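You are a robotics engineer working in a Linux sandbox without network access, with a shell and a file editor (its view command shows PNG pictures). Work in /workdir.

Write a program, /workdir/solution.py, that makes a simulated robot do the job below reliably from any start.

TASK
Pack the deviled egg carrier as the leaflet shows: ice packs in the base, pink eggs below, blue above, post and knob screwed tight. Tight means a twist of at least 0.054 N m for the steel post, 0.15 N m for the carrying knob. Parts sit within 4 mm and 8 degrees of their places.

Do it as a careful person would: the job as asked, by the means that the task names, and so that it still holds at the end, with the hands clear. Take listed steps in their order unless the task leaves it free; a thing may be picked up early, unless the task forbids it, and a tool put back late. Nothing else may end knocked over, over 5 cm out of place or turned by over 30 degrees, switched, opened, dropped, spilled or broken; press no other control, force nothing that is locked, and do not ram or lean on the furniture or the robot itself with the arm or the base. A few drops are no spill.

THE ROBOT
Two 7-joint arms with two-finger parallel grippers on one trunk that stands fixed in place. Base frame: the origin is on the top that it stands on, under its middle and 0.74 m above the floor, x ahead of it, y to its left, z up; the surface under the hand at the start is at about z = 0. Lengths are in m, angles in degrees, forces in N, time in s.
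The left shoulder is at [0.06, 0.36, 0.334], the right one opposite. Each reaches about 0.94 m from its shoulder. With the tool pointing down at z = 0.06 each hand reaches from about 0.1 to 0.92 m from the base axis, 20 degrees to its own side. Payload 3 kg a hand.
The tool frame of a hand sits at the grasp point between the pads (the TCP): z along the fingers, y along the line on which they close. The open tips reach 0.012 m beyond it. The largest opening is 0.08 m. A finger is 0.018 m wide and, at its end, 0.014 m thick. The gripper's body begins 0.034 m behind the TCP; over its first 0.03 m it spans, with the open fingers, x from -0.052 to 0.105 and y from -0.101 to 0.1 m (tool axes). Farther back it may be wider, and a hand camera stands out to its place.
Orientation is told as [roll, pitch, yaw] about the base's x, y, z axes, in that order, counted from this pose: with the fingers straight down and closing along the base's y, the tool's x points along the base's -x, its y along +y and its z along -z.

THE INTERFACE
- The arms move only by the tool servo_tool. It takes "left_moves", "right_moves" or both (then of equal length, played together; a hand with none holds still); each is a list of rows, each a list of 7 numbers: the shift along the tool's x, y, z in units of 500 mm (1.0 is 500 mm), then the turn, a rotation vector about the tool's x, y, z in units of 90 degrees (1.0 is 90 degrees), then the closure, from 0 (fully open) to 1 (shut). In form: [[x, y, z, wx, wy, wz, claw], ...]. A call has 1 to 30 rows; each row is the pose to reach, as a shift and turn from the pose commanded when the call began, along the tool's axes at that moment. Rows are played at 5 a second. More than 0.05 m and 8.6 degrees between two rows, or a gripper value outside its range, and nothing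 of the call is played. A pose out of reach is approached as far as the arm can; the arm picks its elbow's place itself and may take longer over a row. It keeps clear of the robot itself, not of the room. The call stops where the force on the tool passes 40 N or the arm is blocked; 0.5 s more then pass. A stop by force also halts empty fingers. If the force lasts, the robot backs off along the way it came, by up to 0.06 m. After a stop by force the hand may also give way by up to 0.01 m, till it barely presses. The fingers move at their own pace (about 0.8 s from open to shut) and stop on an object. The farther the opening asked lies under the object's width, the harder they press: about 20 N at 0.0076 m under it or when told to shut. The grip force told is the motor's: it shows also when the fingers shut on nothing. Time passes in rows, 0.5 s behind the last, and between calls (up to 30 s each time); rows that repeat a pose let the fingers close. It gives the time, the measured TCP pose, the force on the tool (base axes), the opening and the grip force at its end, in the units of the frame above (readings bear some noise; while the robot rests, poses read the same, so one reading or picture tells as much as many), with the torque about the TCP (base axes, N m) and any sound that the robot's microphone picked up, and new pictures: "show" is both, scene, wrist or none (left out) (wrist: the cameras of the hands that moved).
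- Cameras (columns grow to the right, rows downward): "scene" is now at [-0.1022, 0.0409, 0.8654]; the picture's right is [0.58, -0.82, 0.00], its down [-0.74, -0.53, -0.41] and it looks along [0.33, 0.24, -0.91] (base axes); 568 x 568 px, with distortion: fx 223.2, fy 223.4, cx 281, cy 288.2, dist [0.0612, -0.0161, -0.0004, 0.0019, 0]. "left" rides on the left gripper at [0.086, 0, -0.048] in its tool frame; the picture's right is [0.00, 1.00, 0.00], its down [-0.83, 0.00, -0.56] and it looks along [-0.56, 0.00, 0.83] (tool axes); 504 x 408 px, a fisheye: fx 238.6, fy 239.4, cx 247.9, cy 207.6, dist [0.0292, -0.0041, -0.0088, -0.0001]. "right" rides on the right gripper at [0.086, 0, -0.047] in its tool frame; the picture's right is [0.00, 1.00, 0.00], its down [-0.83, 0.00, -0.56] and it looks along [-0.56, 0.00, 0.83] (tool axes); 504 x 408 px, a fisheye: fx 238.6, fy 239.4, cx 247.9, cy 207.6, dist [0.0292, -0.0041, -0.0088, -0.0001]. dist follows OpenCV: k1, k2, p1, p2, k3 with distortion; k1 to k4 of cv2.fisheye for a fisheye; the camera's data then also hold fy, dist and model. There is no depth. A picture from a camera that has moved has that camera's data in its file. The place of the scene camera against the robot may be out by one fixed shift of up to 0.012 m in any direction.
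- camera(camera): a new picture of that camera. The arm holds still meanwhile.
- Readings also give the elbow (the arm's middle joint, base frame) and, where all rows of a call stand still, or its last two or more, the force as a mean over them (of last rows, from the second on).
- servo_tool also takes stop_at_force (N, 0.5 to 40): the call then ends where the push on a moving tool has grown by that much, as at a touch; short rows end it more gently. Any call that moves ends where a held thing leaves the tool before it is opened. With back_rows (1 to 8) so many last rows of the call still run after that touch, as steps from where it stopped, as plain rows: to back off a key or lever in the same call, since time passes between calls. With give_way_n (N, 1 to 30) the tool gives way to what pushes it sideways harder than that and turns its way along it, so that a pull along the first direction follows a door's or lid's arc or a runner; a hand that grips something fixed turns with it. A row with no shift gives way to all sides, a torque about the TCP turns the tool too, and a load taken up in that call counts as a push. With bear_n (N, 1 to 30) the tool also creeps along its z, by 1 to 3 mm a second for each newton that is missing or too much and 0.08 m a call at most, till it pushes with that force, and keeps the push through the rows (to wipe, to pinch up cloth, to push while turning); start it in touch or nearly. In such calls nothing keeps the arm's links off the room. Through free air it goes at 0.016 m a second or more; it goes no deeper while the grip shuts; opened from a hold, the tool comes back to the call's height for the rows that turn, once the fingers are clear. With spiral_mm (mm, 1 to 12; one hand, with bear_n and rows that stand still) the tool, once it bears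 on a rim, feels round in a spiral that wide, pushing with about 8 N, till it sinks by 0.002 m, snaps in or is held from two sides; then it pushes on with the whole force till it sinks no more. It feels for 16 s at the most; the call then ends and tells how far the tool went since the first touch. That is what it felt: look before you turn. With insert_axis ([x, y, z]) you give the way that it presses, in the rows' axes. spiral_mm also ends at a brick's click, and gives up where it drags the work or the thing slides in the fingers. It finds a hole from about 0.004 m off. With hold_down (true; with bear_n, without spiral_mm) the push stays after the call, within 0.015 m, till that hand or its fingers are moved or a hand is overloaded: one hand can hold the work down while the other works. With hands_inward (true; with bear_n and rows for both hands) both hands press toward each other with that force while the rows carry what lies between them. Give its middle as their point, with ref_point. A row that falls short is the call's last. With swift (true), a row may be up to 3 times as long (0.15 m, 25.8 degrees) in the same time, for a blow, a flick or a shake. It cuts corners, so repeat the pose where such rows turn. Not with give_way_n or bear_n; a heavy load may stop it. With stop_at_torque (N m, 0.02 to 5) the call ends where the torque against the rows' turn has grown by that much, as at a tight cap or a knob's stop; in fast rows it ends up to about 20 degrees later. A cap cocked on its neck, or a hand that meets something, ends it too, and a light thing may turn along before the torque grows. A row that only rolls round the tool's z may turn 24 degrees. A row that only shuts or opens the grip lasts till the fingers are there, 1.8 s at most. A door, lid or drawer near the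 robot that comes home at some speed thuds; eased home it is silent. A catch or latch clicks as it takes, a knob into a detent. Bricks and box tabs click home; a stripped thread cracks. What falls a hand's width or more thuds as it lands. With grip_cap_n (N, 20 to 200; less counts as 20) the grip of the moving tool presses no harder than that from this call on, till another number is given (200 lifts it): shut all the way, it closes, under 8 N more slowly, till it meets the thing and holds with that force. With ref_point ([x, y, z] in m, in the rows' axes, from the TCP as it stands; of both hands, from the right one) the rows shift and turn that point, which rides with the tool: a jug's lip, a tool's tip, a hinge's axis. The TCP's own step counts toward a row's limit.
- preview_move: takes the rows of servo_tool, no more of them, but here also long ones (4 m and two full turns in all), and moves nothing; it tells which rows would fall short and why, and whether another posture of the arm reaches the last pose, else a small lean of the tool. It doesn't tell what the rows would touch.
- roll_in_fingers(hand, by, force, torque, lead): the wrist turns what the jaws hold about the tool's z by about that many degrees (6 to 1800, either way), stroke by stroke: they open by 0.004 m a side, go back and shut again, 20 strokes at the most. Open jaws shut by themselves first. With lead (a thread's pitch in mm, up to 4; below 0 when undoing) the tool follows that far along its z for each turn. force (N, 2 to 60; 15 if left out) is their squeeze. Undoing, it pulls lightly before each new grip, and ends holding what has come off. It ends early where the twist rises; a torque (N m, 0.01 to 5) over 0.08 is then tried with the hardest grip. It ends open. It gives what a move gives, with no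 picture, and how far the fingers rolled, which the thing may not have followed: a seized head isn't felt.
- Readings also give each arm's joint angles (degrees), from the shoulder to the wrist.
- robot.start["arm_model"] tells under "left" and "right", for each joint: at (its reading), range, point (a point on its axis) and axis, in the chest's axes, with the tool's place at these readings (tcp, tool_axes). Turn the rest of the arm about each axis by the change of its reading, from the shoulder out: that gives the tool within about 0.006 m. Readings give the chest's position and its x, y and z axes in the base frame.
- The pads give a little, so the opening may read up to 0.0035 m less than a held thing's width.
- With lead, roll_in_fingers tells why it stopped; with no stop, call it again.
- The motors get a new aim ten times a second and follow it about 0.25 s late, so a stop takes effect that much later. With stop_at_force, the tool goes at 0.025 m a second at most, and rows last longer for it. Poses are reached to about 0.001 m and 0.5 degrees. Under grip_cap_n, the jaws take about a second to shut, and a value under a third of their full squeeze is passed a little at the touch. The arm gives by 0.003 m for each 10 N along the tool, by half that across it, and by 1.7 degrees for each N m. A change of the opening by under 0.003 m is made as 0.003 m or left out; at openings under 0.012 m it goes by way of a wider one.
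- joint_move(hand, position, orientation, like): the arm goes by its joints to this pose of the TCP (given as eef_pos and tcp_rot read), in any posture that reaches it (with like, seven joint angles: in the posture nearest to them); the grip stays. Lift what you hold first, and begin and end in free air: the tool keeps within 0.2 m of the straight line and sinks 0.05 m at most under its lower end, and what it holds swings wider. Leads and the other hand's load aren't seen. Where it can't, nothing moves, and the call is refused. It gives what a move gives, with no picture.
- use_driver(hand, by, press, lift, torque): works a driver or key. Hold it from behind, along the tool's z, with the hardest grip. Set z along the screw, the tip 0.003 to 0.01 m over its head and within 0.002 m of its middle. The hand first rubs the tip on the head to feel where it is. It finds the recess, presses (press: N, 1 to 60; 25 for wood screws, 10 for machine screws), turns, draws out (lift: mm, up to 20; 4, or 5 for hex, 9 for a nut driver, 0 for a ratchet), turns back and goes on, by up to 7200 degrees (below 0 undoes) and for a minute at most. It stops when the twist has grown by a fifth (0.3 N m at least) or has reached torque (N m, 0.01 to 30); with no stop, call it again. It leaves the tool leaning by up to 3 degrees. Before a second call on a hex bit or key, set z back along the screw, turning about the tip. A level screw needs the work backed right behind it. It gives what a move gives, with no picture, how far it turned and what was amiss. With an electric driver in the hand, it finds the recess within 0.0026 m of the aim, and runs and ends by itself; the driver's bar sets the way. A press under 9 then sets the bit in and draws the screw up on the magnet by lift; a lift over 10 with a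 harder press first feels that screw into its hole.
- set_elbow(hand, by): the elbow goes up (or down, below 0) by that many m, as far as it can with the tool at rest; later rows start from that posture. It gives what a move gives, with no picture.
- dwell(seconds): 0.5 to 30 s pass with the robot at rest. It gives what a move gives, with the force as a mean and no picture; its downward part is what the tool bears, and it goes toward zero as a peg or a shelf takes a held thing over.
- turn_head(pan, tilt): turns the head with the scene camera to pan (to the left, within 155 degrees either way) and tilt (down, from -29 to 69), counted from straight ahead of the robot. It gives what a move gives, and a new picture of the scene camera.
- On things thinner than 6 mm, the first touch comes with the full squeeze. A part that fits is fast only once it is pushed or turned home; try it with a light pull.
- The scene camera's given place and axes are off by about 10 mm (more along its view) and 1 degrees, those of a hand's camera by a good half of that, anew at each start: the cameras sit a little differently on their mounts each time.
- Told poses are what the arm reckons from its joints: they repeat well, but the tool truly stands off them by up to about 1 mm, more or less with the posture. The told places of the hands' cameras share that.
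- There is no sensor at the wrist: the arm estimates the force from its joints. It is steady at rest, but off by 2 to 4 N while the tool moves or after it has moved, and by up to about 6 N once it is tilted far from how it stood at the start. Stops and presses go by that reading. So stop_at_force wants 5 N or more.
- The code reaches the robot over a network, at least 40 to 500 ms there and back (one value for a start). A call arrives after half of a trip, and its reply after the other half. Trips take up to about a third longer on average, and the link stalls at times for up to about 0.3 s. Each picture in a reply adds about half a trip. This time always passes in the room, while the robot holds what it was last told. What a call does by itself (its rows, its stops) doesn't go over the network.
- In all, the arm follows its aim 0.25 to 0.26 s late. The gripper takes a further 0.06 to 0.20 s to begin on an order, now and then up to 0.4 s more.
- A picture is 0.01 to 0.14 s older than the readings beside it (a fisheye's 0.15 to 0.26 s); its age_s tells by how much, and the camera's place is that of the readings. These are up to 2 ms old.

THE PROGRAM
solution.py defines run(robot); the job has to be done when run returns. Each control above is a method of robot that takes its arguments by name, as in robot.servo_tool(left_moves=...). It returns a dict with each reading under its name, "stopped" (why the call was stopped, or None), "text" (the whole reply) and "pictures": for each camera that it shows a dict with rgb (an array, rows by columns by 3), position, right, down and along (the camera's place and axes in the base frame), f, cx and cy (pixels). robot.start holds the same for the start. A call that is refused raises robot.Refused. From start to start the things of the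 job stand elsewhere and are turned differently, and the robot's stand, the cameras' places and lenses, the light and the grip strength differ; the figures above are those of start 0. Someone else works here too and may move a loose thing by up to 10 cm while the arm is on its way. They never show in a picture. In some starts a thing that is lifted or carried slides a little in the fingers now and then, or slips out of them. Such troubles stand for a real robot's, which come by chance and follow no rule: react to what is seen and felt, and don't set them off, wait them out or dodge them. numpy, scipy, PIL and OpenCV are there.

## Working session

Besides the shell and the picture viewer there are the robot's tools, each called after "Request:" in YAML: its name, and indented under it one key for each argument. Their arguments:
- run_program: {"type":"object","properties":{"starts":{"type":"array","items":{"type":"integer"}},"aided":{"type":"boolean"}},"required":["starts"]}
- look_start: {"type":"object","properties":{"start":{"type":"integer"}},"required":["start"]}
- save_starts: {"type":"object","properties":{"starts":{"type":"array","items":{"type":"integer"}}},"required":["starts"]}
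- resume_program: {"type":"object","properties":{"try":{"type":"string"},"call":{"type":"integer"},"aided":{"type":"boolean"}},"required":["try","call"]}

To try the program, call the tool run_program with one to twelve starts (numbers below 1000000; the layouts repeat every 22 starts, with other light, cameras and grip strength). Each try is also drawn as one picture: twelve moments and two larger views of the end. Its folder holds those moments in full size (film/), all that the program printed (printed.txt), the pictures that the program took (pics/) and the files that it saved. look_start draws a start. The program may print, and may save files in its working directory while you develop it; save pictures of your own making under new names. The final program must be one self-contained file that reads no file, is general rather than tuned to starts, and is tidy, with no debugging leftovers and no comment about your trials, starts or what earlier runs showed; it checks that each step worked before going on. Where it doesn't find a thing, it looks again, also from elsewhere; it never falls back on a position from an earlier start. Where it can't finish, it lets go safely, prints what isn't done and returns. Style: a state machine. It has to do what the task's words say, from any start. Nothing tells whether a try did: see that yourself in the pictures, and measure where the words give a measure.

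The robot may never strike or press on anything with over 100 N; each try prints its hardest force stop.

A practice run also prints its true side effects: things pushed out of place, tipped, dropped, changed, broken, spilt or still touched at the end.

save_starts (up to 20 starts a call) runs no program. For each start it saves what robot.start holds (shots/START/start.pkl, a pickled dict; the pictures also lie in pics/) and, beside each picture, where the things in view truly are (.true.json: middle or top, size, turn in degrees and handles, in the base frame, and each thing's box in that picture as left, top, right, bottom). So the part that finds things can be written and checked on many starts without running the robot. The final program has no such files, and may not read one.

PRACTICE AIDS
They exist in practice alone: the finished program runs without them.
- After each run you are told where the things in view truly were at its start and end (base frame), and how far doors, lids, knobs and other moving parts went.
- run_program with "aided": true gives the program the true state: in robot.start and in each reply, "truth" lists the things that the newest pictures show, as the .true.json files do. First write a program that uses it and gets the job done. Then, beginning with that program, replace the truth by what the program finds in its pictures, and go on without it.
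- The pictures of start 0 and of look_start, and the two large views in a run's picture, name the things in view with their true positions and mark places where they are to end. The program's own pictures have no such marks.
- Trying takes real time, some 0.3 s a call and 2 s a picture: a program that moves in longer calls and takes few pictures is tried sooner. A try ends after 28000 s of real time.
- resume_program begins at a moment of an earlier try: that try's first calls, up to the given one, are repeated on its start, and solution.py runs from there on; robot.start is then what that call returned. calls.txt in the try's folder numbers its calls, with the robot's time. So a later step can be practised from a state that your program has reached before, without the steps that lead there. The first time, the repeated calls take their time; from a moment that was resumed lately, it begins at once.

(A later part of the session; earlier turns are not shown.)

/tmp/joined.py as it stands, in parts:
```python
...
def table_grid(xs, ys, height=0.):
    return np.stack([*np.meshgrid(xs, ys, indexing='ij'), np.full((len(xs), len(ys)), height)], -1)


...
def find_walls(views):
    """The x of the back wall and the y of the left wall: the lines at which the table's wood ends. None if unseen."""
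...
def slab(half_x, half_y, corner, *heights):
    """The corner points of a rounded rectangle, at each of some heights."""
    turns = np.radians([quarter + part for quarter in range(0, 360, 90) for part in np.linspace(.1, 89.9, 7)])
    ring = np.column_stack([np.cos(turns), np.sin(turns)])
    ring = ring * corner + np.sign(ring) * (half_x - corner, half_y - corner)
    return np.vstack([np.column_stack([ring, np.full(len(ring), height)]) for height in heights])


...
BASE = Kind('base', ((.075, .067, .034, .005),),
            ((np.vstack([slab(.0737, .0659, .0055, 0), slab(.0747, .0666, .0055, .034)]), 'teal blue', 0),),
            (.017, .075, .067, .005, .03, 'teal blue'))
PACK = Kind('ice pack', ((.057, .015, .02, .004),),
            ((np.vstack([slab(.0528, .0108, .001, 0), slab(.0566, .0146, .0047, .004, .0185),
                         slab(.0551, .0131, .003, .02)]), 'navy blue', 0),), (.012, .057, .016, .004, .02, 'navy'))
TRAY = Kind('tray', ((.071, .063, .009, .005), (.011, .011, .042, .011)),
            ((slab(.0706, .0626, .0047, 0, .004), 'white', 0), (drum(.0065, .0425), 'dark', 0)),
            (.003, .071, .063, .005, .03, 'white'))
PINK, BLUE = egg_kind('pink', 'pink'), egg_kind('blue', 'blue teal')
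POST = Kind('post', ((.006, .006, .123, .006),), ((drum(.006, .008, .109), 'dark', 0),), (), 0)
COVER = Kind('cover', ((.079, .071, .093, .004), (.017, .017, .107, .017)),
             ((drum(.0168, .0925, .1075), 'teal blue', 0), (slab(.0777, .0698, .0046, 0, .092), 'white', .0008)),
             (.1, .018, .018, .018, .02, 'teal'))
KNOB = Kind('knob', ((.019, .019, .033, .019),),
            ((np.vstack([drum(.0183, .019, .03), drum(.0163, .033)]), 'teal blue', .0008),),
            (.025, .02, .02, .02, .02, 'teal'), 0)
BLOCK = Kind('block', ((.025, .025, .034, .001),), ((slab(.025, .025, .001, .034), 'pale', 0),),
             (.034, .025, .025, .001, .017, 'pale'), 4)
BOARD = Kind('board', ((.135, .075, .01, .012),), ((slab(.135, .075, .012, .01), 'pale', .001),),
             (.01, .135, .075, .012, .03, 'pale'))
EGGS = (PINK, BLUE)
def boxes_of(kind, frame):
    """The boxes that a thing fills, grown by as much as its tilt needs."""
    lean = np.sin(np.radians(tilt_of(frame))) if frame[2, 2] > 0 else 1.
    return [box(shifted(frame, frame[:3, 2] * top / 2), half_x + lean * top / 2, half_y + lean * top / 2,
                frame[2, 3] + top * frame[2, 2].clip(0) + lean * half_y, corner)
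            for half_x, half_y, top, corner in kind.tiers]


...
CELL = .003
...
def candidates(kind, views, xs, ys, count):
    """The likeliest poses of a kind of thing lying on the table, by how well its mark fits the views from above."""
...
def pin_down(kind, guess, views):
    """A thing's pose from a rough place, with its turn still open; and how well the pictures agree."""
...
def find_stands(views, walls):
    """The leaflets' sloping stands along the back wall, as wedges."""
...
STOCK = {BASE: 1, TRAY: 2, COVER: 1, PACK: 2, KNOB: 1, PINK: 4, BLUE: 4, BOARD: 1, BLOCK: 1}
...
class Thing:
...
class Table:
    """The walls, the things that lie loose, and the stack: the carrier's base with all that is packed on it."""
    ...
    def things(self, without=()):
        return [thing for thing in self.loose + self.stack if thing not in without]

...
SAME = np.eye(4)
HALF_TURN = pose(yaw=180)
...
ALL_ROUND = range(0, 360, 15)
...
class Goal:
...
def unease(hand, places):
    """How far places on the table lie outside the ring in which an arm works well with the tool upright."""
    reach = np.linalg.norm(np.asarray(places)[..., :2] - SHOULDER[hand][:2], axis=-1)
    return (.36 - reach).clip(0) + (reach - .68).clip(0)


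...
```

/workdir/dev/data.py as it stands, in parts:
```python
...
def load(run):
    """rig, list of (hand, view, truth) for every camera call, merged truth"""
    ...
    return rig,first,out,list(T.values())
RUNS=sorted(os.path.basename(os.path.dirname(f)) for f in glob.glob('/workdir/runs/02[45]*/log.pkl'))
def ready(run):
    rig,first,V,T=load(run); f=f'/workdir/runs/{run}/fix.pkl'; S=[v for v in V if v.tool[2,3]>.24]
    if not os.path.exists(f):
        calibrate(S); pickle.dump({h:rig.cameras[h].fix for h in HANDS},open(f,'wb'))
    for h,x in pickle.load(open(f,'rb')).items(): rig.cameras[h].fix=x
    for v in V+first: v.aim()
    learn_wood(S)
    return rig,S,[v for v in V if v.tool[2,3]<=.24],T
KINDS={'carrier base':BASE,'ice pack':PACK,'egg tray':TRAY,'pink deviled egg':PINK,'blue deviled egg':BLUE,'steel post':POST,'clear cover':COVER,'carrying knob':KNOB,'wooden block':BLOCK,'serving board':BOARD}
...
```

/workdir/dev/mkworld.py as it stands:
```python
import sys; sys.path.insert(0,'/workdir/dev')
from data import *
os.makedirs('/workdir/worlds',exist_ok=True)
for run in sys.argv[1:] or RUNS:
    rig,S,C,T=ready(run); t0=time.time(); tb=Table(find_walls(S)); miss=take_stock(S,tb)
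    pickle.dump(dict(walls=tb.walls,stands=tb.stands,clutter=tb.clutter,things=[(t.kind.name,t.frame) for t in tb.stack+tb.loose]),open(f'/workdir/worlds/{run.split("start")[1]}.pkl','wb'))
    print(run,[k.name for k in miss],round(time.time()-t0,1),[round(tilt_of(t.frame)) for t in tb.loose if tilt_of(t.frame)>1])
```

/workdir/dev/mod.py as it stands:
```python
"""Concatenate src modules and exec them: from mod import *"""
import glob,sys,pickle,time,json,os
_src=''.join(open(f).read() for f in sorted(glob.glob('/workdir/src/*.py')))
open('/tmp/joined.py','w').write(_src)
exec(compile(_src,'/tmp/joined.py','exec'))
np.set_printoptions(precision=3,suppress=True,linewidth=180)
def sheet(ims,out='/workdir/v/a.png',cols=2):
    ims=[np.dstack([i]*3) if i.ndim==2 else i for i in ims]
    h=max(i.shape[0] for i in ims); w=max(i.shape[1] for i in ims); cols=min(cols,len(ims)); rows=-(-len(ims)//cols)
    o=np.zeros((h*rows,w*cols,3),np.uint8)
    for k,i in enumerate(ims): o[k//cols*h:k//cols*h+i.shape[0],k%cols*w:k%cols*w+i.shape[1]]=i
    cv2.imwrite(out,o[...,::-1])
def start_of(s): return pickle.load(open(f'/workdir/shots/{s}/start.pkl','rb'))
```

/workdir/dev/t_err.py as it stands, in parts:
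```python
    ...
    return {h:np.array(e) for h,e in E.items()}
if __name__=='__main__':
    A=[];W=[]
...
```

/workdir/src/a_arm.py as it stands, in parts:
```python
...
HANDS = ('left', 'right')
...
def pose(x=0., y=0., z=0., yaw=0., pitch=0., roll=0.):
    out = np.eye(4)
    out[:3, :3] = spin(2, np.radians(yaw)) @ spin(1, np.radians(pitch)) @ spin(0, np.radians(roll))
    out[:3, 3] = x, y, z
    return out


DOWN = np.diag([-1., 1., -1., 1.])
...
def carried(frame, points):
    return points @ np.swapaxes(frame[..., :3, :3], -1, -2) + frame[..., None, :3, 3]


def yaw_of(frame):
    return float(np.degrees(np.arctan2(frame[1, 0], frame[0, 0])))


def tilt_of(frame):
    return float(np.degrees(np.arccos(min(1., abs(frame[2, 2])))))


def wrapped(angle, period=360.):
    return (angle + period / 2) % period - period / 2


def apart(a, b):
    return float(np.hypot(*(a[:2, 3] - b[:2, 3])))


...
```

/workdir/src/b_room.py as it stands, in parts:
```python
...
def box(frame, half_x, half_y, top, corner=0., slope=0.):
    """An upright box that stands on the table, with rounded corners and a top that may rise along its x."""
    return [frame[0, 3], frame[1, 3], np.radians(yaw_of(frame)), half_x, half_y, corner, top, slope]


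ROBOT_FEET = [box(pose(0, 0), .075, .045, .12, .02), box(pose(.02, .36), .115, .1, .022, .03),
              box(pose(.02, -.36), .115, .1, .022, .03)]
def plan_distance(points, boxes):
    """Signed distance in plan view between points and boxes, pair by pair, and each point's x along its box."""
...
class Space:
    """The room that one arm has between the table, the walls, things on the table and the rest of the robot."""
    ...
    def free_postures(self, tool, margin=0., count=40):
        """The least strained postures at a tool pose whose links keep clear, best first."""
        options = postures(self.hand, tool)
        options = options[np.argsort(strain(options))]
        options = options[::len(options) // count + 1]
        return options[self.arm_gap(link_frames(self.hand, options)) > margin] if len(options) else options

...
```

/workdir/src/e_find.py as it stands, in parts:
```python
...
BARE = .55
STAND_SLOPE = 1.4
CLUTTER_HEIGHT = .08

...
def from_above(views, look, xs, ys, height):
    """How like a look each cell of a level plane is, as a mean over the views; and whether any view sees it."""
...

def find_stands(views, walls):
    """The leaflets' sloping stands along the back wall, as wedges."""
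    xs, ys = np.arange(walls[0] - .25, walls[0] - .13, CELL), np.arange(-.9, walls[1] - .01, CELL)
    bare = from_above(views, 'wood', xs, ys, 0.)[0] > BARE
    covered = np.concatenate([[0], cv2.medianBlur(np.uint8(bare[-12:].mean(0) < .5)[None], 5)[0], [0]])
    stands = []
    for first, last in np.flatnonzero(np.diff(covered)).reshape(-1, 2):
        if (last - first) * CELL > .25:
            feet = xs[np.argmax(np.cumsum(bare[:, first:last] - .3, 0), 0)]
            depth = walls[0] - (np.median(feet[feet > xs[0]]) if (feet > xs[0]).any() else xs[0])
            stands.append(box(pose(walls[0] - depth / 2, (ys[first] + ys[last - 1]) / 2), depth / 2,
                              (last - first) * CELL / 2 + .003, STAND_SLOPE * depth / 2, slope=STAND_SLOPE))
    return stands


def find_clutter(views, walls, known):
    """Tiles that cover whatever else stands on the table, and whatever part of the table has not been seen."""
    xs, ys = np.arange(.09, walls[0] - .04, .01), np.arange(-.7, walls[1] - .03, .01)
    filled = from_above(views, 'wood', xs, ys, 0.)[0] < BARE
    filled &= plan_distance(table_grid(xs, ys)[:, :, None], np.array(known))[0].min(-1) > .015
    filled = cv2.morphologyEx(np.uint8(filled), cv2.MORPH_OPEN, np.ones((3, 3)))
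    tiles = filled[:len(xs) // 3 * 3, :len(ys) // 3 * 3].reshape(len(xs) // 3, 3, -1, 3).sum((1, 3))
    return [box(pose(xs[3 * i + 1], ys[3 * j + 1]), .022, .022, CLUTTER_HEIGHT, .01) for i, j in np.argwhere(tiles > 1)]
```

Request:
run_program:
  starts: [4,6,10,11,14,16,18,20,21]
  aided: true

```text
start 4: the program ran to its end; ended at 47 s after 28 calls; force stops 0; side effects: none; picture: runs/026_start4/film.png
truly, at the start (base frame, m): carrier base middle [0.299, 0.429, 0.017], turned -89.0 degrees; ice pack middle [0.416, 0.439, 0.01], turned -94.0 degrees; ice pack middle [0.485, 0.416, 0.01], turned -93.0 degrees; egg tray middle [0.28, 0.229, 0.021], turned -84.0 degrees; pink deviled egg middle [0.158, 0.643, 0.019], turned -118.0 degrees; pink deviled egg middle [0.082, 0.666, 0.016], turned 28.0 degrees; pink deviled egg middle [0.339, 0.574, 0.026], turned -88.0 degrees; pink deviled egg middle [0.376, 0.782, 0.016], turned -124.0 degrees; egg tray middle [0.435, 0.265, 0.021], turned -90.0 degrees; blue deviled egg middle [0.176, 0.549, 0.026], turned -33.0 degrees; blue deviled egg middle [0.265, 0.781, 0.016], turned 58.0 degrees; blue deviled egg middle [0.39, 0.663, 0.026], turned -40.0 degrees; blue deviled egg middle [0.405, 0.572, 0.026], turned -95.0 degrees; clear cover middle [0.514, 0.027, 0.054], turned -159.0 degrees; steel post middle [0.177, 0.043, 0.066], turned -119.0 degrees; carrying knob middle [0.167, 0.208, 0.017], turned -66.0 degrees
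truly, at the end (base frame, m): carrier base middle [0.299, 0.429, 0.017], turned -89.0 degrees; ice pack middle [0.416, 0.439, 0.01], turned -94.0 degrees; ice pack middle [0.485, 0.416, 0.01], turned -93.0 degrees; egg tray middle [0.28, 0.229, 0.021], turned -84.0 degrees; pink deviled egg middle [0.158, 0.643, 0.019], turned -118.0 degrees; pink deviled egg middle [0.082, 0.666, 0.016], turned 28.0 degrees; pink deviled egg middle [0.339, 0.574, 0.026], turned -88.0 degrees; pink deviled egg middle [0.376, 0.782, 0.016], turned -124.0 degrees; egg tray middle [0.435, 0.265, 0.021], turned -90.0 degrees; blue deviled egg middle [0.176, 0.549, 0.026], turned -33.0 degrees; blue deviled egg middle [0.265, 0.781, 0.016], turned 58.0 degrees; blue deviled egg middle [0.39, 0.663, 0.026], turned -40.0 degrees; blue deviled egg middle [0.405, 0.572, 0.026], turned -95.0 degrees; clear cover middle [0.514, 0.027, 0.054], turned -159.0 degrees; steel post middle [0.177, 0.043, 0.066], turned -119.0 degrees; carrying knob middle [0.167, 0.208, 0.017], turned -66.0 degrees
calls 29 real 71 cpu 1

start 6: the program ran to its end; ended at 43 s after 27 calls; force stops 0; side effects: none; picture: runs/026_start6/film.png
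truly, at the start (base frame, m): carrier base middle [0.307, 0.55, 0.017], turned -90.0 degrees; ice pack middle [0.418, 0.572, 0.01], turned -82.0 degrees; ice pack middle [0.489, 0.556, 0.01], turned -85.0 degrees; egg tray middle [0.234, 0.347, 0.021], turned -94.0 degrees; pink deviled egg middle [0.454, 0.9, 0.016], turned 151.0 degrees; pink deviled egg middle [0.124, 0.523, 0.016], turned -177.0 degrees; pink deviled egg middle [0.323, 0.78, 0.026], turned 135.0 degrees; pink deviled egg middle [0.294, 0.895, 0.016], turned -172.0 degrees; egg tray middle [0.41, 0.344, 0.021], turned -76.0 degrees; blue deviled egg middle [0.338, 0.675, 0.026], turned -66.0 degrees; blue deviled egg middle [0.116, 0.661, 0.016], turned -8.0 degrees; blue deviled egg middle [0.535, 0.806, 0.016], turned -121.0 degrees; blue deviled egg middle [0.413, 0.777, 0.026], turned -142.0 degrees; clear cover middle [0.509, 0.131, 0.054], turned 82.0 degrees; steel post middle [0.244, 0.151, 0.066], turned -94.0 degrees; carrying knob middle [0.35, 0.178, 0.017], turned 150.0 degrees
truly, at the end (base frame, m): carrier base middle [0.307, 0.55, 0.017], turned -90.0 degrees; ice pack middle [0.418, 0.572, 0.01], turned -82.0 degrees; ice pack middle [0.489, 0.556, 0.01], turned -85.0 degrees; egg tray middle [0.234, 0.347, 0.021], turned -94.0 degrees; pink deviled egg middle [0.454, 0.9, 0.016], turned 151.0 degrees; pink deviled egg middle [0.124, 0.523, 0.016], turned -177.0 degrees; pink deviled egg middle [0.323, 0.78, 0.026], turned 135.0 degrees; pink deviled egg middle [0.294, 0.895, 0.016], turned -172.0 degrees; egg tray middle [0.41, 0.344, 0.021], turned -76.0 degrees; blue deviled egg middle [0.338, 0.675, 0.026], turned -66.0 degrees; blue deviled egg middle [0.116, 0.661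, 0.016], turned -8.0 degrees; blue deviled egg middle [0.535, 0.806, 0.016], turned -121.0 degrees; blue deviled egg middle [0.413, 0.777, 0.026], turned -142.0 degrees; clear cover middle [0.509, 0.131, 0.054], turned 82.0 degrees; steel post middle [0.244, 0.151, 0.066], turned -94.0 degrees; carrying knob middle [0.35, 0.178, 0.017], turned 150.0 degrees
calls 28 real 67 cpu 1

start 10: the program ran to its end; ended at 52 s after 28 calls; force stops 0; side effects: none; picture: runs/026_start10/film.png
truly, at the start (base frame, m): carrier base middle [0.3, 0.445, 0.017], turned -92.0 degrees; ice pack middle [0.423, 0.454, 0.01], turned -90.0 degrees; ice pack middle [0.474, 0.445, 0.01], turned -88.0 degrees; egg tray middle [0.259, 0.274, 0.021], turned -94.0 degrees; pink deviled egg middle [0.155, 0.454, 0.016], turned -3.0 degrees; pink deviled egg middle [0.23, 0.703, 0.026], turned 155.0 degrees; pink deviled egg middle [0.415, 0.588, 0.026], turned 17.0 degrees; pink deviled egg middle [0.451, 0.667, 0.026], turned -94.0 degrees; egg tray middle [0.427, 0.269, 0.021], turned -83.0 degrees; blue deviled egg middle [0.406, 0.786, 0.016], turned -41.0 degrees; blue deviled egg middle [0.18, 0.606, 0.016], turned 6.0 degrees; blue deviled egg middle [0.324, 0.66, 0.026], turned 144.0 degrees; blue deviled egg middle [0.607, 0.708, 0.016], turned -160.0 degrees; clear cover middle [0.443, 0.037, 0.054], turned -22.0 degrees; steel post middle [0.297, 0.041, 0.066], turned -85.0 degrees; carrying knob middle [0.046, 0.203, 0.017], turned 115.0 degrees
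truly, at the end (base frame, m): carrier base middle [0.3, 0.445, 0.017], turned -92.0 degrees; ice pack middle [0.423, 0.454, 0.01], turned -90.0 degrees; ice pack middle [0.474, 0.445, 0.01], turned -88.0 degrees; egg tray middle [0.259, 0.274, 0.021], turned -94.0 degrees; pink deviled egg middle [0.155, 0.454, 0.016], turned -3.0 degrees; pink deviled egg middle [0.23, 0.703, 0.026], turned 155.0 degrees; pink deviled egg middle [0.415, 0.588, 0.026], turned 17.0 degrees; pink deviled egg middle [0.451, 0.667, 0.026], turned -94.0 degrees; egg tray middle [0.427, 0.269, 0.021], turned -83.0 degrees; blue deviled egg middle [0.406, 0.786, 0.016], turned -41.0 degrees; blue deviled egg middle [0.18, 0.606, 0.016], turned 6.0 degrees; blue deviled egg middle [0.324, 0.66, 0.026], turned 144.0 degrees; blue deviled egg middle [0.607, 0.708, 0.016], turned -160.0 degrees; clear cover middle [0.443, 0.037, 0.054], turned -22.0 degrees; steel post middle [0.297, 0.041, 0.066], turned -85.0 degrees; carrying knob middle [0.046, 0.203, 0.017], turned 115.0 degrees
calls 29 real 73 cpu 1

start 11: the program ran to its end; ended at 42 s after 27 calls; force stops 0; side effects: none; picture: runs/026_start11/film.png
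truly, at the start (base frame, m): carrier base middle [0.301, 0.431, 0.017], turned -88.0 degrees; ice pack middle [0.416, 0.456, 0.01], turned -80.0 degrees; ice pack middle [0.481, 0.433, 0.01], turned -81.0 degrees; egg tray middle [0.271, 0.251, 0.021], turned -94.0 degrees; pink deviled egg middle [0.453, 0.576, 0.026], turned 100.0 degrees; pink deviled egg middle [0.15, 0.641, 0.016], turned 143.0 degrees; pink deviled egg middle [0.307, 0.738, 0.016], turned 91.0 degrees; pink deviled egg middle [0.428, 0.66, 0.026], turned -167.0 degrees; egg tray middle [0.434, 0.231, 0.021], turned -87.0 degrees; blue deviled egg middle [0.339, 0.661, 0.026], turned 59.0 degrees; blue deviled egg middle [0.172, 0.513, 0.016], turned 21.0 degrees; blue deviled egg middle [0.412, 0.777, 0.016], turned 167.0 degrees; clear cover middle [0.479, 0.033, 0.054], turned 93.0 degrees; steel post middle [0.312, 0.03, 0.066], turned -55.0 degrees; carrying knob middle [0.122, 0.185, 0.017], turned -152.0 degrees; leaflet middle [0.626, 0.475, 0.133], turned -90.0 degrees
truly, at the end (base frame, m): carrier base middle [0.301, 0.431, 0.017], turned -88.0 degrees; ice pack middle [0.416, 0.456, 0.01], turned -80.0 degrees; ice pack middle [0.481, 0.433, 0.01], turned -81.0 degrees; egg tray middle [0.271, 0.251, 0.021], turned -94.0 degrees; pink deviled egg middle [0.453, 0.576, 0.026], turned 100.0 degrees; pink deviled egg middle [0.15, 0.641, 0.016], turned 143.0 degrees; pink deviled egg middle [0.307, 0.738, 0.016], turned 91.0 degrees; pink deviled egg middle [0.428, 0.66, 0.026], turned -167.0 degrees; egg tray middle [0.434, 0.231, 0.021], turned -87.0 degrees; blue deviled egg middle [0.339, 0.661, 0.026], turned 59.0 degrees; blue deviled egg middle [0.057, 0.603, 0.016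], turned -101.0 degrees; blue deviled egg middle [0.172, 0.513, 0.016], turned 21.0 degrees; blue deviled egg middle [0.412, 0.777, 0.016], turned 167.0 degrees; clear cover middle [0.479, 0.033, 0.054], turned 93.0 degrees; steel post middle [0.312, 0.03, 0.066], turned -55.0 degrees; carrying knob middle [0.122, 0.185, 0.017], turned -152.0 degrees
calls 28 real 67 cpu 1

start 14: the program ran to its end; ended at 40 s after 27 calls; force stops 0; side effects: none; picture: runs/026_start14/film.png
truly, at the start (base frame, m): carrier base middle [0.307, 0.429, 0.017], turned -92.0 degrees; ice pack middle [0.412, 0.435, 0.01], turned -94.0 degrees; ice pack middle [0.476, 0.458, 0.01], turned -102.0 degrees; egg tray middle [0.276, 0.249, 0.021], turned -93.0 degrees; pink deviled egg middle [0.2, 0.756, 0.016], turned -4.0 degrees; pink deviled egg middle [0.173, 0.439, 0.016], turned 153.0 degrees; pink deviled egg middle [0.337, 0.808, 0.016], turned 29.0 degrees; pink deviled egg middle [0.453, 0.754, 0.016], turned 111.0 degrees; egg tray middle [0.438, 0.257, 0.021], turned -92.0 degrees; blue deviled egg middle [0.299, 0.588, 0.026], turned 56.0 degrees; blue deviled egg middle [0.087, 0.506, 0.016], turned 34.0 degrees; blue deviled egg middle [0.166, 0.611, 0.016], turned -108.0 degrees; blue deviled egg middle [0.42, 0.562, 0.026], turned -176.0 degrees; clear cover middle [0.424, 0.035, 0.054], turned 123.0 degrees; steel post middle [0.248, 0.125, 0.066], turned -72.0 degrees; carrying knob middle [0.072, 0.173, 0.017], turned -46.0 degrees
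truly, at the end (base frame, m): carrier base middle [0.307, 0.429, 0.017], turned -92.0 degrees; ice pack middle [0.412, 0.435, 0.01], turned -94.0 degrees; ice pack middle [0.476, 0.458, 0.01], turned -102.0 degrees; egg tray middle [0.276, 0.249, 0.021], turned -93.0 degrees; pink deviled egg middle [0.2, 0.756, 0.016], turned -4.0 degrees; pink deviled egg middle [0.173, 0.439, 0.016], turned 153.0 degrees; pink deviled egg middle [0.337, 0.808, 0.016], turned 29.0 degrees; pink deviled egg middle [0.453, 0.754, 0.016], turned 111.0 degrees; egg tray middle [0.438, 0.257, 0.021], turned -92.0 degrees; blue deviled egg middle [0.299, 0.588, 0.026], turned 56.0 degrees; blue deviled egg middle [0.087, 0.506, 0.016], turned 34.0 degrees; blue deviled egg middle [0.166, 0.611, 0.016], turned -108.0 degrees; blue deviled egg middle [0.42, 0.562, 0.026], turned -176.0 degrees; clear cover middle [0.424, 0.035, 0.054], turned 123.0 degrees; steel post middle [0.248, 0.125, 0.066], turned -72.0 degrees; carrying knob middle [0.072, 0.173, 0.017], turned -46.0 degrees
calls 28 real 62 cpu 1

start 16: the program ran to its end; ended at 43 s after 27 calls; force stops 0; side effects: none; picture: runs/026_start16/film.png
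truly, at the start (base frame, m): carrier base middle [0.283, 0.443, 0.017], turned -89.0 degrees; ice pack middle [0.421, 0.399, 0.01], turned -93.0 degrees; ice pack middle [0.48, 0.463, 0.01], turned -89.0 degrees; egg tray middle [0.224, 0.257, 0.021], turned -52.0 degrees; pink deviled egg middle [0.474, 0.759, 0.016], turned 107.0 degrees; pink deviled egg middle [0.208, 0.779, 0.016], turned -135.0 degrees; pink deviled egg middle [0.451, 0.667, 0.026], turned -94.0 degrees; egg tray middle [0.428, 0.241, 0.021], turned -84.0 degrees; blue deviled egg middle [0.244, 0.569, 0.026], turned -53.0 degrees; blue deviled egg middle [0.477, 0.588, 0.026], turned 40.0 degrees; blue deviled egg middle [0.376, 0.569, 0.026], turned -72.0 degrees; clear cover middle [0.547, 0.046, 0.054], turned -109.0 degrees; steel post middle [0.273, 0.117, 0.066], turned -80.0 degrees; carrying knob middle [0.138, 0.049, 0.017], turned -123.0 degrees; leaflet middle [0.621, 0.445, 0.133], turned -90.0 degrees; serving board middle [0.352, 0.63, 0.005], turned -90.0 degrees
truly, at the end (base frame, m): carrier base middle [0.283, 0.443, 0.017], turned -89.0 degrees; ice pack middle [0.421, 0.399, 0.01], turned -93.0 degrees; ice pack middle [0.48, 0.463, 0.01], turned -89.0 degrees; egg tray middle [0.224, 0.257, 0.021], turned -52.0 degrees; pink deviled egg middle [0.474, 0.759, 0.016], turned 107.0 degrees; pink deviled egg middle [0.148, 0.527, 0.016], turned -58.0 degrees; pink deviled egg middle [0.208, 0.779, 0.016], turned -135.0 degrees; pink deviled egg middle [0.451, 0.667, 0.026], turned -94.0 degrees; egg tray middle [0.428, 0.241, 0.021], turned -84.0 degrees; blue deviled egg middle [0.244, 0.569, 0.026], turned -53.0 degrees; blue deviled egg middle [0.477, 0.588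, 0.026], turned 40.0 degrees; blue deviled egg middle [0.376, 0.569, 0.026], turned -72.0 degrees; blue deviled egg middle [0.134, 0.638, 0.016], turned -96.0 degrees; clear cover middle [0.547, 0.046, 0.054], turned -109.0 degrees; steel post middle [0.273, 0.117, 0.066], turned -80.0 degrees; carrying knob middle [0.138, 0.049, 0.017], turned -123.0 degrees
calls 28 real 67 cpu 1

start 18: the program ran to its end; ended at 41 s after 27 calls; force stops 0; side effects: none; picture: runs/026_start18/film.png
truly, at the start (base frame, m): carrier base middle [0.297, 0.145, 0.017], turned -90.0 degrees; ice pack middle [0.407, 0.127, 0.01], turned -86.0 degrees; ice pack middle [0.476, 0.16, 0.01], turned -97.0 degrees; egg tray middle [0.287, -0.019, 0.021], turned -91.0 degrees; pink deviled egg middle [0.414, 0.466, 0.016], turned 43.0 degrees; pink deviled egg middle [0.322, 0.285, 0.026], turned -107.0 degrees; pink deviled egg middle [0.202, 0.267, 0.026], turned -174.0 degrees; pink deviled egg middle [0.23, 0.478, 0.016], turned -80.0 degrees; egg tray middle [0.435, -0.035, 0.021], turned -90.0 degrees; blue deviled egg middle [0.156, 0.115, 0.016], turned -62.0 degrees; blue deviled egg middle [0.299, 0.36, 0.026], turned -102.0 degrees; blue deviled egg middle [0.529, 0.466, 0.016], turned 138.0 degrees; blue deviled egg middle [0.15, 0.199, 0.016], turned -3.0 degrees; clear cover middle [0.503, -0.257, 0.054], turned 87.0 degrees; steel post middle [0.195, -0.267, 0.066], turned -83.0 degrees; carrying knob middle [0.325, -0.229, 0.017], turned 109.0 degrees
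truly, at the end (base frame, m): carrier base middle [0.297, 0.145, 0.017], turned -90.0 degrees; ice pack middle [0.407, 0.127, 0.01], turned -86.0 degrees; ice pack middle [0.476, 0.16, 0.01], turned -97.0 degrees; egg tray middle [0.287, -0.019, 0.021], turned -91.0 degrees; pink deviled egg middle [0.414, 0.466, 0.016], turned 43.0 degrees; pink deviled egg middle [0.322, 0.285, 0.026], turned -107.0 degrees; pink deviled egg middle [0.202, 0.267, 0.026], turned -174.0 degrees; pink deviled egg middle [0.23, 0.478, 0.016], turned -80.0 degrees; egg tray middle [0.435, -0.035, 0.021], turned -90.0 degrees; blue deviled egg middle [0.156, 0.115, 0.016], turned -62.0 degrees; blue deviled egg middle [0.299, 0.36, 0.026], turned -102.0 degrees; blue deviled egg middle [0.529, 0.466, 0.016], turned 138.0 degrees; blue deviled egg middle [0.15, 0.199, 0.016], turned -3.0 degrees; clear cover middle [0.503, -0.257, 0.054], turned 87.0 degrees; steel post middle [0.195, -0.267, 0.066], turned -83.0 degrees; carrying knob middle [0.325, -0.229, 0.017], turned 109.0 degrees
calls 28 real 65 cpu 1

start 20: the program ran to its end; ended at 51 s after 28 calls; force stops 0; side effects: none; picture: runs/026_start20/film.png
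truly, at the start (base frame, m): carrier base middle [0.271, 0.558, 0.017], turned -91.0 degrees; ice pack middle [0.414, 0.527, 0.01], turned -103.0 degrees; ice pack middle [0.474, 0.545, 0.01], turned -88.0 degrees; egg tray middle [0.238, 0.329, 0.021], turned -73.0 degrees; pink deviled egg middle [0.204, 0.778, 0.02], turned 4.0 degrees; pink deviled egg middle [0.112, 0.483, 0.016], turned -1.0 degrees; pink deviled egg middle [0.427, 0.691, 0.026], turned -98.0 degrees; pink deviled egg middle [0.451, 0.767, 0.026], turned -94.0 degrees; egg tray middle [0.412, 0.338, 0.021], turned -93.0 degrees; blue deviled egg middle [0.103, 0.576, 0.016], turned -73.0 degrees; blue deviled egg middle [0.366, 0.787, 0.026], turned -52.0 degrees; blue deviled egg middle [0.537, 0.849, 0.016], turned -131.0 degrees; blue deviled egg middle [0.143, 0.697, 0.016], turned 78.0 degrees; clear cover middle [0.429, 0.138, 0.054], turned 95.0 degrees; steel post middle [0.274, 0.192, 0.066], turned -71.0 degrees; carrying knob middle [0.235, 0.116, 0.017], turned 43.0 degrees
truly, at the end (base frame, m): carrier base middle [0.271, 0.558, 0.017], turned -91.0 degrees; ice pack middle [0.414, 0.527, 0.01], turned -103.0 degrees; ice pack middle [0.474, 0.545, 0.01], turned -88.0 degrees; egg tray middle [0.238, 0.329, 0.021], turned -73.0 degrees; pink deviled egg middle [0.204, 0.778, 0.02], turned 4.0 degrees; pink deviled egg middle [0.112, 0.483, 0.016], turned -1.0 degrees; pink deviled egg middle [0.427, 0.691, 0.026], turned -98.0 degrees; pink deviled egg middle [0.451, 0.767, 0.026], turned -94.0 degrees; egg tray middle [0.412, 0.338, 0.021], turned -93.0 degrees; blue deviled egg middle [0.103, 0.576, 0.016], turned -73.0 degrees; blue deviled egg middle [0.366, 0.787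, 0.026], turned -52.0 degrees; blue deviled egg middle [0.537, 0.849, 0.016], turned -131.0 degrees; blue deviled egg middle [0.143, 0.697, 0.016], turned 78.0 degrees; clear cover middle [0.429, 0.138, 0.054], turned 95.0 degrees; steel post middle [0.274, 0.192, 0.066], turned -71.0 degrees; carrying knob middle [0.235, 0.116, 0.017], turned 43.0 degrees
calls 29 real 73 cpu 1

start 21: the program ran to its end; ended at 45 s after 29 calls; force stops 0; side effects: none; picture: runs/026_start21/film.png
truly, at the start (base frame, m): carrier base middle [0.257, 0.092, 0.017], turned -86.0 degrees; ice pack middle [0.368, 0.108, 0.01], turned -91.0 degrees; ice pack middle [0.433, 0.101, 0.01], turned -92.0 degrees; egg tray middle [0.186, -0.079, 0.021], turned -85.0 degrees; pink deviled egg middle [0.3, 0.307, 0.026], turned 57.0 degrees; pink deviled egg middle [0.271, 0.229, 0.026], turned -100.0 degrees; pink deviled egg middle [0.337, 0.227, 0.026], turned -88.0 degrees; pink deviled egg middle [0.513, 0.327, 0.016], turned -98.0 degrees; egg tray middle [0.372, -0.091, 0.021], turned -85.0 degrees; blue deviled egg middle [0.098, 0.159, 0.016], turned 35.0 degrees; blue deviled egg middle [0.201, 0.426, 0.016], turned -126.0 degrees; blue deviled egg middle [0.414, 0.408, 0.016], turned -20.0 degrees; blue deviled egg middle [0.403, 0.226, 0.026], turned -95.0 degrees; clear cover middle [0.345, -0.307, 0.054], turned -80.0 degrees; steel post middle [0.144, -0.213, 0.066], turned -86.0 degrees; carrying knob middle [0.488, -0.201, 0.017], turned -166.0 degrees
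truly, at the end (base frame, m): carrier base middle [0.257, 0.092, 0.017], turned -86.0 degrees; ice pack middle [0.368, 0.108, 0.01], turned -91.0 degrees; ice pack middle [0.433, 0.101, 0.01], turned -92.0 degrees; egg tray middle [0.186, -0.079, 0.021], turned -85.0 degrees; pink deviled egg middle [0.3, 0.307, 0.026], turned 57.0 degrees; pink deviled egg middle [0.271, 0.229, 0.026], turned -100.0 degrees; pink deviled egg middle [0.337, 0.227, 0.026], turned -88.0 degrees; pink deviled egg middle [0.513, 0.327, 0.016], turned -98.0 degrees; egg tray middle [0.372, -0.091, 0.021], turned -85.0 degrees; blue deviled egg middle [0.098, 0.159, 0.016], turned 35.0 degrees; blue deviled egg middle [0.201, 0.426, 0.016], turned -126.0 degrees; blue deviled egg middle [0.414, 0.408, 0.016], turned -20.0 degrees; blue deviled egg middle [0.403, 0.226, 0.026], turned -95.0 degrees; clear cover middle [0.345, -0.307, 0.054], turned -80.0 degrees; steel post middle [0.144, -0.213, 0.066], turned -86.0 degrees; carrying knob middle [0.488, -0.201, 0.017], turned -166.0 degrees
calls 30 real 75 cpu 1
```

```bash
cd /workdir && sed -i "s#runs/02\[45\]\*#runs/02[456]*#" dev/data.py && R=($(python3 -c "
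import glob,os;print(' '.join(sorted(os.path.basename(os.path.dirname(f)) for f in glob.glob('runs/02[456]*/log.pkl'))))")) && export OMP_NUM_THREADS=1 OPENBLAS_NUM_THREADS=1 && (python3 dev/mkworld.py ${R[@]:0:11} & python3 dev/mkworld.py ${R[@]:11}; wait)
```

```text
024_start0 [] 7.0 []
024_start17 [] 6.8 [38]
024_start7 [] 6.5 [48]
025_start1 [] 6.2 []
025_start12 [] 6.9 [36]
025_start13 [] 6.9 [40]
025_start15 [] 7.1 []
025_start19 [] 6.9 []
025_start2 [] 6.9 []
025_start3 [] 6.9 [39, 41]
025_start5 [] 6.0 []
025_start8 [] 6.5 [29]
025_start9 [] 6.3 [34]
026_start10 [] 6.9 []
026_start11 [] 7.0 []
026_start14 [] 6.9 []
026_start16 [] 7.0 []
026_start18 [] 6.6 []
026_start20 [] 7.3 [35]
026_start21 ['knob'] 6.6 []
026_start4 [] 6.9 [38]
026_start6 [] 6.9 []
```

```bash
cd /workdir && cat > dev/t_world.py <<'EOF'
import sys; sys.path.insert(0,'/workdir/dev')
from data import *
BYNAME={k.name:k for k in (*STOCK,POST)}
for run in sys.argv[1:] or RUNS:
    log=pickle.load(open(f'/workdir/runs/{run}/log.pkl','rb')); T={}
    for _,_,r in log:
        for t in (r.get('truth') or []) if not isinstance(r,str) else []: T[(t['name'],tuple(np.round(t['centre'],2)))]=t
    w=pickle.load(open(f'/workdir/worlds/{run.split("start")[1]}.pkl','rb')); out=[]
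    for t in T.values():
        k=KINDS.get(t['name'])
        if k is None or k in (BOARD,BLOCK): continue
        L=[F for n,F in w['things'] if n==k.name]
        if not L: out.append('none '+k.name); continue
        d,F=min([(np.hypot(*((F@(0,0,.0155 if k in EGGS else 0,1))[:2]-t['centre'][:2]))*1000,F) for F in L],key=lambda v:v[0])
        dy=wrapped(yaw_of(F)-t['yaw'],180) if k.turns else 0
        if d>2.5 or abs(dy)>(5 if k in EGGS else 1.5) or abs(tilt_of(F)-t['tilt'])>6: out.append(f'{k.name} d{d:.1f} yaw{dy:.0f} tilt{tilt_of(F):.0f}/{t["tilt"]}')
    if out: print(run,out)
EOF
python3 dev/t_world.py; cat > /tmp/t.py <<'EOF'
import sys; sys.path.insert(0,'/workdir/dev')
from data import *
rig,S,C,T=ready('026_start21'); W=find_walls(S); print(W,np.array(find_stands(S,W)))
xs, ys = np.arange(-.05, W[0], CELL), np.arange(-.55, W[1], CELL)
for g,sc in candidates(KNOB,S,xs,ys,9): F,q=pin_down(KNOB,g,S); print(g[:2,3],round(sc,2),F[:2,3],round(q,2))
EOF
python3 /tmp/t.py
```

```text
025_start1 ['blue egg d29.4 yaw-0 tilt0/0']
025_start3 ['ice pack d2.7 yaw1 tilt0/0']
026_start14 ['pink egg d2.8 yaw0 tilt0/0', 'pink egg d2.5 yaw-0 tilt0/0']
026_start20 ['base d2.6 yaw0 tilt0/0', 'pink egg d0.5 yaw-6 tilt35/32']
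026_start21 ['none knob']
026_start4 ['base d2.7 yaw0 tilt0/0']
[0.672 0.567] [[ 0.57  -0.723  0.     0.102  0.181  0.     0.143  1.4  ]
 [ 0.573  0.032  0.     0.099  0.243  0.     0.139  1.4  ]]
[ 0.487 -0.202] 0.89 [ 0.488 -0.201] 0.93
[0.208 0.029] 0.44 [0.211 0.028] 0.25
[0.202 0.146] 0.43 [0.203 0.148] 0.34
[0.304 0.152] 0.42 [0.302 0.153] 0.33
[0.31  0.032] 0.42 [0.31  0.036] 0.31
[0.238 0.026] 0.27 [0.236 0.031] 0.16
[0.28  0.026] 0.26 [0.278 0.034] 0.15
[0.307 0.122] 0.26 [0.305 0.123] 0.14
[0.199 0.116] 0.25 [0.206 0.113] 0.17
```

```bash
cd /workdir && python3 - <<'EOF'
s=open('src/e_find.py').read()
i=s.index('def find_stands'); j=s.index('def find_clutter')
s=s[:i]+'''def find_stands(views, walls):
    """The leaflets' sloping stands along the back wall, as wedges."""
    xs, ys = np.arange(walls[0] - .25, walls[0] - .06, CELL), np.arange(-.9, walls[1] - .01, CELL)
    wood = from_above(views, 'wood', xs, ys, 0.)[0]
    covered = np.percentile(wood[xs > walls[0] - .185], 85, axis=0) < BARE
    covered = np.concatenate([[0], cv2.medianBlur(np.uint8(covered)[None], 9)[0], [0]])
    stands = []
    for first, last in np.flatnonzero(np.diff(covered)).reshape(-1, 2):
        if (last - first) * CELL > STAND_WIDTH / 2:
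            bare = wood[xs < walls[0] - .13, max(first, last - int(STAND_WIDTH / CELL)):last] > BARE
            feet = xs[np.argmax(np.cumsum(bare - .3, 0), 0)]
            depth = walls[0] - (np.median(feet[feet > xs[0]]) if (feet > xs[0]).any() else xs[0])
            stands.append(box(pose(walls[0] - depth / 2, ys[last - 1] - STAND_WIDTH / 2), depth / 2,
                              STAND_WIDTH / 2 + .008, STAND_SLOPE * depth / 2, slope=STAND_SLOPE))
    return stands


'''+s[j:]
s=s.replace("STAND_SLOPE = 1.4\n","STAND_WIDTH = .42\nSTAND_SLOPE = 1.4\n")
open('src/e_find.py','w').write(s)
EOF
cat > /tmp/t.py <<'EOF'
import sys; sys.path.insert(0,'/workdir/dev')
from data import *
for run in RUNS[int(sys.argv[1])::2]:
    rig,S,C,T=ready(run); W=find_walls(S); st=find_stands(S,W)
    print(run,W,[np.round([b[0]-b[3],b[1]],3).tolist() for b in st],[(round(t['centre'][0]-.0965,3),t['centre'][1],t['yaw']) for t in T if t['name']=='leaflet'])
EOF
export OMP_NUM_THREADS=1; (python3 /tmp/t.py 0 & python3 /tmp/t.py 1; wait)
```

```text
024_start0 [0.723 0.915] [[0.518, -0.405], [0.532, 0.453]] [(0.532, 0.443, -91.0)]
024_start7 [0.723 0.612] [[0.524, 0.141]] []
025_start12 [0.726 0.816] [[0.521, -0.507], [0.524, 0.369]] [(0.525, 0.353, -89.0)]
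025_start15 [0.72  1.014] [[0.521, -0.306], [0.53, 0.501]] [(0.53, 0.495, -89.0), (0.519, -0.305, -90.0)]
025_start2 [0.723 0.915] [[0.522, 0.438]] [(0.522, 0.428, -90.0)]
025_start5 [0.726 0.615] [[0.521, -0.708], [0.533, 0.069]] []
025_start9 [0.723 0.612] [[0.518, -0.705], [0.53, 0.135]] []
026_start11 [0.723 0.915] [[0.521, -0.408], [0.53, 0.474]] [(0.529, 0.475, -90.0)]
026_start16 [0.723 0.912] [[0.524, 0.453]] []
026_start20 [0.723 1.014] [[0.521, -0.306], [0.521, 0.519]] []
026_start4 [0.723 0.915] [[0.521, -0.405], [0.521, 0.441]] []
024_start17 [0.672 0.564] [[0.467, -0.867], [0.473, 0.072]] []
025_start1 [0.672 0.615] [[0.473, 0.153]] []
025_start13 [0.726 0.615] [[0.521, -0.801], [0.521, 0.105]] []
025_start19 [0.723 0.915] [[0.521, -0.405], [0.533, 0.447]] [(0.534, 0.438, -90.0)]
025_start3 [0.72  0.909] [[0.518, -0.405], [0.518, 0.42]] [(0.52, 0.409, -92.0)]
025_start8 [0.72  0.612] [[0.518, -0.705], [0.524, 0.153]] []
026_start10 [0.723 0.915] [[0.521, -0.408], [0.524, 0.426]] []
026_start14 [0.723 0.915] [[0.518, -0.408], [0.533, 0.396]] []
026_start18 [0.723 0.612] [[0.521, 0.15]] []
026_start21 [0.672 0.567] [[0.467, -0.873], [0.473, 0.057]] []
026_start6 [0.723 1.014] [[0.518, -0.306], [0.524, 0.543]] []
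```

```bash
cd /workdir && python3 - <<'EOF'
s=open('src/e_find.py').read()
s=s.replace("ys[last - 1] - STAND_WIDTH / 2), depth / 2,","ys[last - 3] - STAND_WIDTH / 2), depth / 2,")
i=s.index('def find_clutter')
s=s[:i]+'''def find_clutter(views, walls, known):
    """Tiles that cover whatever else stands on the table or is not seen. By the back wall, that may be a stand."""
    xs, ys = np.arange(.09, walls[0] - .04, .01), np.arange(-.7, walls[1] - .03, .01)
    from_known = plan_distance(table_grid(xs, ys)[:, :, None], np.array(known))[0].min(-1)
    filled = (from_above(views, 'wood', xs, ys, 0.)[0] < BARE) & (from_known > .015)
    filled = cv2.morphologyEx(np.uint8(filled), cv2.MORPH_OPEN, np.ones((3, 3)))
    tiles = filled[:len(xs) // 3 * 3, :len(ys) // 3 * 3].reshape(len(xs) // 3, 3, -1, 3).sum((1, 3))
    tops = (STAND_SLOPE * (xs[:, None] - walls[0] + .23) * (from_known > .1)).clip(CLUTTER_HEIGHT)
    return [box(pose(xs[i], ys[j]), .022, .022, tops[i, j], .01) for i, j in np.argwhere(tiles > 1) * 3 + 1]
'''
open('src/e_find.py','w').write(s)
EOF
R=($(python3 -c "
import glob,os;print(' '.join(sorted(os.path.basename(os.path.dirname(f)) for f in glob.glob('runs/02[456]*/log.pkl'))))")); export OMP_NUM_THREADS=1 OPENBLAS_NUM_THREADS=1; (python3 dev/mkworld.py ${R[@]:0:11} & python3 dev/mkworld.py ${R[@]:11}; wait) | grep -v '\[\] [0-9]'
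cat > src/i_steps.py <<'EOF'


# ---------------------------------------------------------------------------------------------------------------------
# The leaflet's steps, and where on the table to do them
# ---------------------------------------------------------------------------------------------------------------------

@dataclass(frozen=True, eq=False)
class Step:
    name: str
    kind: Kind
    guide: int            # the part of the stack, counted from the base, by which its place is given
    seat: np.ndarray      # its pose on that part when it is home
    drop: np.ndarray      # its pose, from the seat, when it is let go
    rise: float           # from how far above that it is lowered


def pack_step(side):
    """An ice pack goes in tipped, so that the outer finger stays clear of the wall."""
    return Step('ice pack', PACK, 0, pose(0, .035 * side, .006), pose(0, .0008 * side, .0039, roll=15 * side), .05)


def egg_steps(kind, tray):
    return [Step(kind.name, kind, tray, pose(x, y, .003), pose(z=.003), .045)
            for x, y in itertools.product((.039, -.039), (.036, -.036))]


LOWER_TRAY, UPPER_TRAY, LID = 3, 9, 14
STEPS = [pack_step(1), pack_step(-1),
         Step('lower tray', TRAY, 0, pose(z=.028), SAME, .045),
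         *egg_steps(PINK, LOWER_TRAY),
         Step('post', POST, LOWER_TRAY, pose(z=-.008), pose(z=.004), .062),
         Step('upper tray', TRAY, 0, pose(z=.07), pose(z=.002), .09),
         *egg_steps(BLUE, UPPER_TRAY),
         Step('cover', COVER, 0, pose(z=.024), SAME, .135),
         Step('knob', KNOB, LID, pose(z=.107), pose(z=.008), .035)]


def goal_of(step, table):
    frame = table.stack[step.guide].frame @ step.seat @ step.drop
    turns = [SAME, HALF_TURN] if step.kind.turns else [pose(yaw=yaw) for yaw in ALL_ROUND[::2]]
    return Goal([frame @ turn for turn in turns], step.rise, table.stack[:1] if step.kind is PACK else (), step.kind is KNOB)


def rim_of(frame, grown=0.):
    """Points on and inside the edge of the carrier's footprint."""
    half_x, half_y = np.add(COVER.tiers[0][:2], grown)
    return carried(frame, table_grid(np.linspace(-half_x, half_x, 9), np.linspace(-half_y, half_y, 9)).reshape(-1, 3))


def room_at(frames, boxes):
    """How far the carrier would stand from any of some boxes, at each of some poses."""
    return plan_distance(rim_of(frames)[:, :, None], np.array(boxes))[0].min((1, 2))


def work_places(table):
    """Poses at which an arm can pack the carrier with its tool upright, each with the things in its way; best first."""
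    base = table.base.frame
    places = table_grid(np.arange(.15, table.walls[0] - .25, .01), np.arange(-.2, table.walls[1] - .2, .01)).reshape(-1, 3)
    places = places[(np.linalg.norm(places - base[:3, 3], axis=1) < .35) & (np.minimum(*(unease(hand, places) for hand in HANDS)) == 0)]
    frames = np.tile(pose(yaw=90 * round(yaw_of(base) / 90)), (len(places) + 1, 1, 1))
    frames[0], frames[1:, :3, 3] = base, places
    costs = 3 * np.linalg.norm(frames[:, :3, 3] - base[:3, 3], axis=1) + 1
    costs[0] = 0 if min(unease(hand, base[:3, 3]) for hand in HANDS) < .015 else np.inf
    costs[room_at(frames, ROBOT_FEET + table.stands) < .03] = np.inf
    near = [each for each in table.clutter if np.hypot(*(each[:2] - base[:2, 3])) < .5]
    costs[room_at(frames, ROBOT_FEET + near) < .03] = np.inf
    blocking = []
    for thing in table.loose:
        room = room_at(frames, boxes_of(thing.kind, thing.frame))
        room[0] += .012
        if thing.kind in (BOARD, BLOCK, POST, COVER):
            costs[room < (.006 if thing.kind is BOARD else .05)] = np.inf
        else:
            blocking.append((thing, room < .008))
            costs += (room < .008) * (1.5 if thing.kind is TRAY else 1.) + 10 * (.025 - room).clip(0, .017)
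    return [(frames[i], [thing for thing, blocks in blocking if blocks[i]]) for i in np.argsort(costs)[:40] if costs[i] < np.inf]
EOF
cat > dev/t_plan.py <<'EOF'
import sys; sys.path.insert(0,'/workdir/dev')
from mod import *
BYNAME={k.name:k for k in (*STOCK,POST)}
def world(n):
    w=pickle.load(open(f'/workdir/worlds/{n}.pkl','rb')); tb=Table(w['walls']); tb.stands,tb.clutter=w['stands'],w['clutter']
    th=[Thing(BYNAME[k],F) for k,F in w['things']]; tb.stack,tb.loose=th[:1],th[1:]; return tb
def parks(tb):
    out={}
    for h in HANDS:
        Q=Space(h,tb.walls,[]).free_postures(pose(.42,.33 if h=='left' else -.5,.6)@DOWN,.01); out[h]=Q[0]
    return out
def picture(tb,extra=()):
    xs,ys=np.arange(0,tb.walls[0],CELL),np.arange(-.35,tb.walls[1],CELL); im=np.full((len(xs),len(ys),3),40,np.uint8)
    def draw(b,col):
        P=carried(pose(b[0],b[1],0,np.degrees(b[2])),slab(b[3],b[4],max(b[5],1e-4),0)); cv2.polylines(im,[np.int32(np.c_[(ys[-1]-P[:,1])/CELL,(xs[-1]-P[:,0])/CELL]*16)],True,col,1,cv2.LINE_AA,4)
    for b in ROBOT_FEET+tb.stands+tb.clutter: draw(b,(130,130,130))
    for t in tb.things():
        for b in boxes_of(t.kind,t.frame): draw(b,{PINK:(255,120,160),BLUE:(90,160,255),BASE:(0,255,200)}.get(t.kind,(230,230,230)))
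    for b in extra: draw(b,(255,255,0))
    return im
if __name__=='__main__':
    ims=[]
    for n in range(22):
        tb=world(n); t=time.time(); W=work_places(tb); print(n,tb.base.frame[:2,3],round(time.time()-t,1),[(F[:2,3].round(2).tolist(),[b.kind.name for b in B]) for F,B in W[:1]])
        if W and apart(W[0][0],tb.base.frame)>0: ims.append(picture(tb,boxes_of(BASE,W[0][0]))); cv2.putText(ims[-1],str(n),(3,15),0,.5,(255,255,0))
    sheet(ims,cols=4)
EOF
python3 dev/t_plan.py
```

```text
0 [0.302 0.431] 0.2 [([0.25, 0.29], ['tray'])]
1 [0.228 0.151] 0.2 [([0.23, 0.15], [])]
2 [0.301 0.439] 0.2 [([0.25, 0.29], ['tray'])]
3 [0.297 0.446] 0.2 [([0.24, 0.29], ['tray'])]
4 [0.299 0.432] 0.2 [([0.28, 0.28], ['tray'])]
5 [0.22  0.129] 0.3 [([0.22, 0.13], [])]
6 [0.308 0.552] 0.2 [([0.37, 0.55], ['ice pack'])]
7 [0.297 0.144] 0.3 [([0.3, 0.14], [])]
8 [0.254 0.146] 0.3 [([0.25, 0.15], [])]
9 [0.305 0.136] 0.3 [([0.3, 0.14], [])]
10 [0.3   0.445] 0.2 [([0.25, 0.29], ['tray'])]
11 [0.302 0.432] 0.2 [([0.25, 0.29], ['tray'])]
12 [0.267 0.34 ] 0.2 [([0.25, 0.29], [])]
13 [0.25  0.139] 0.3 [([0.25, 0.14], [])]
14 [0.308 0.429] 0.2 [([0.25, 0.29], ['tray'])]
15 [0.286 0.544] 0.2 [([0.37, 0.55], ['ice pack'])]
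16 [0.282 0.443] 0.2 [([0.25, 0.29], ['tray'])]
17 [0.25  0.097] 0.2 [([0.25, 0.1], [])]
18 [0.297 0.145] 0.3 [([0.3, 0.14], [])]
19 [0.276 0.464] 0.1 [([0.25, 0.29], ['tray'])]
20 [0.272 0.56 ] 0.1 [([0.36, 0.56], ['ice pack'])]
21 [0.258 0.092] 0.2 [([0.26, 0.09], [])]
```

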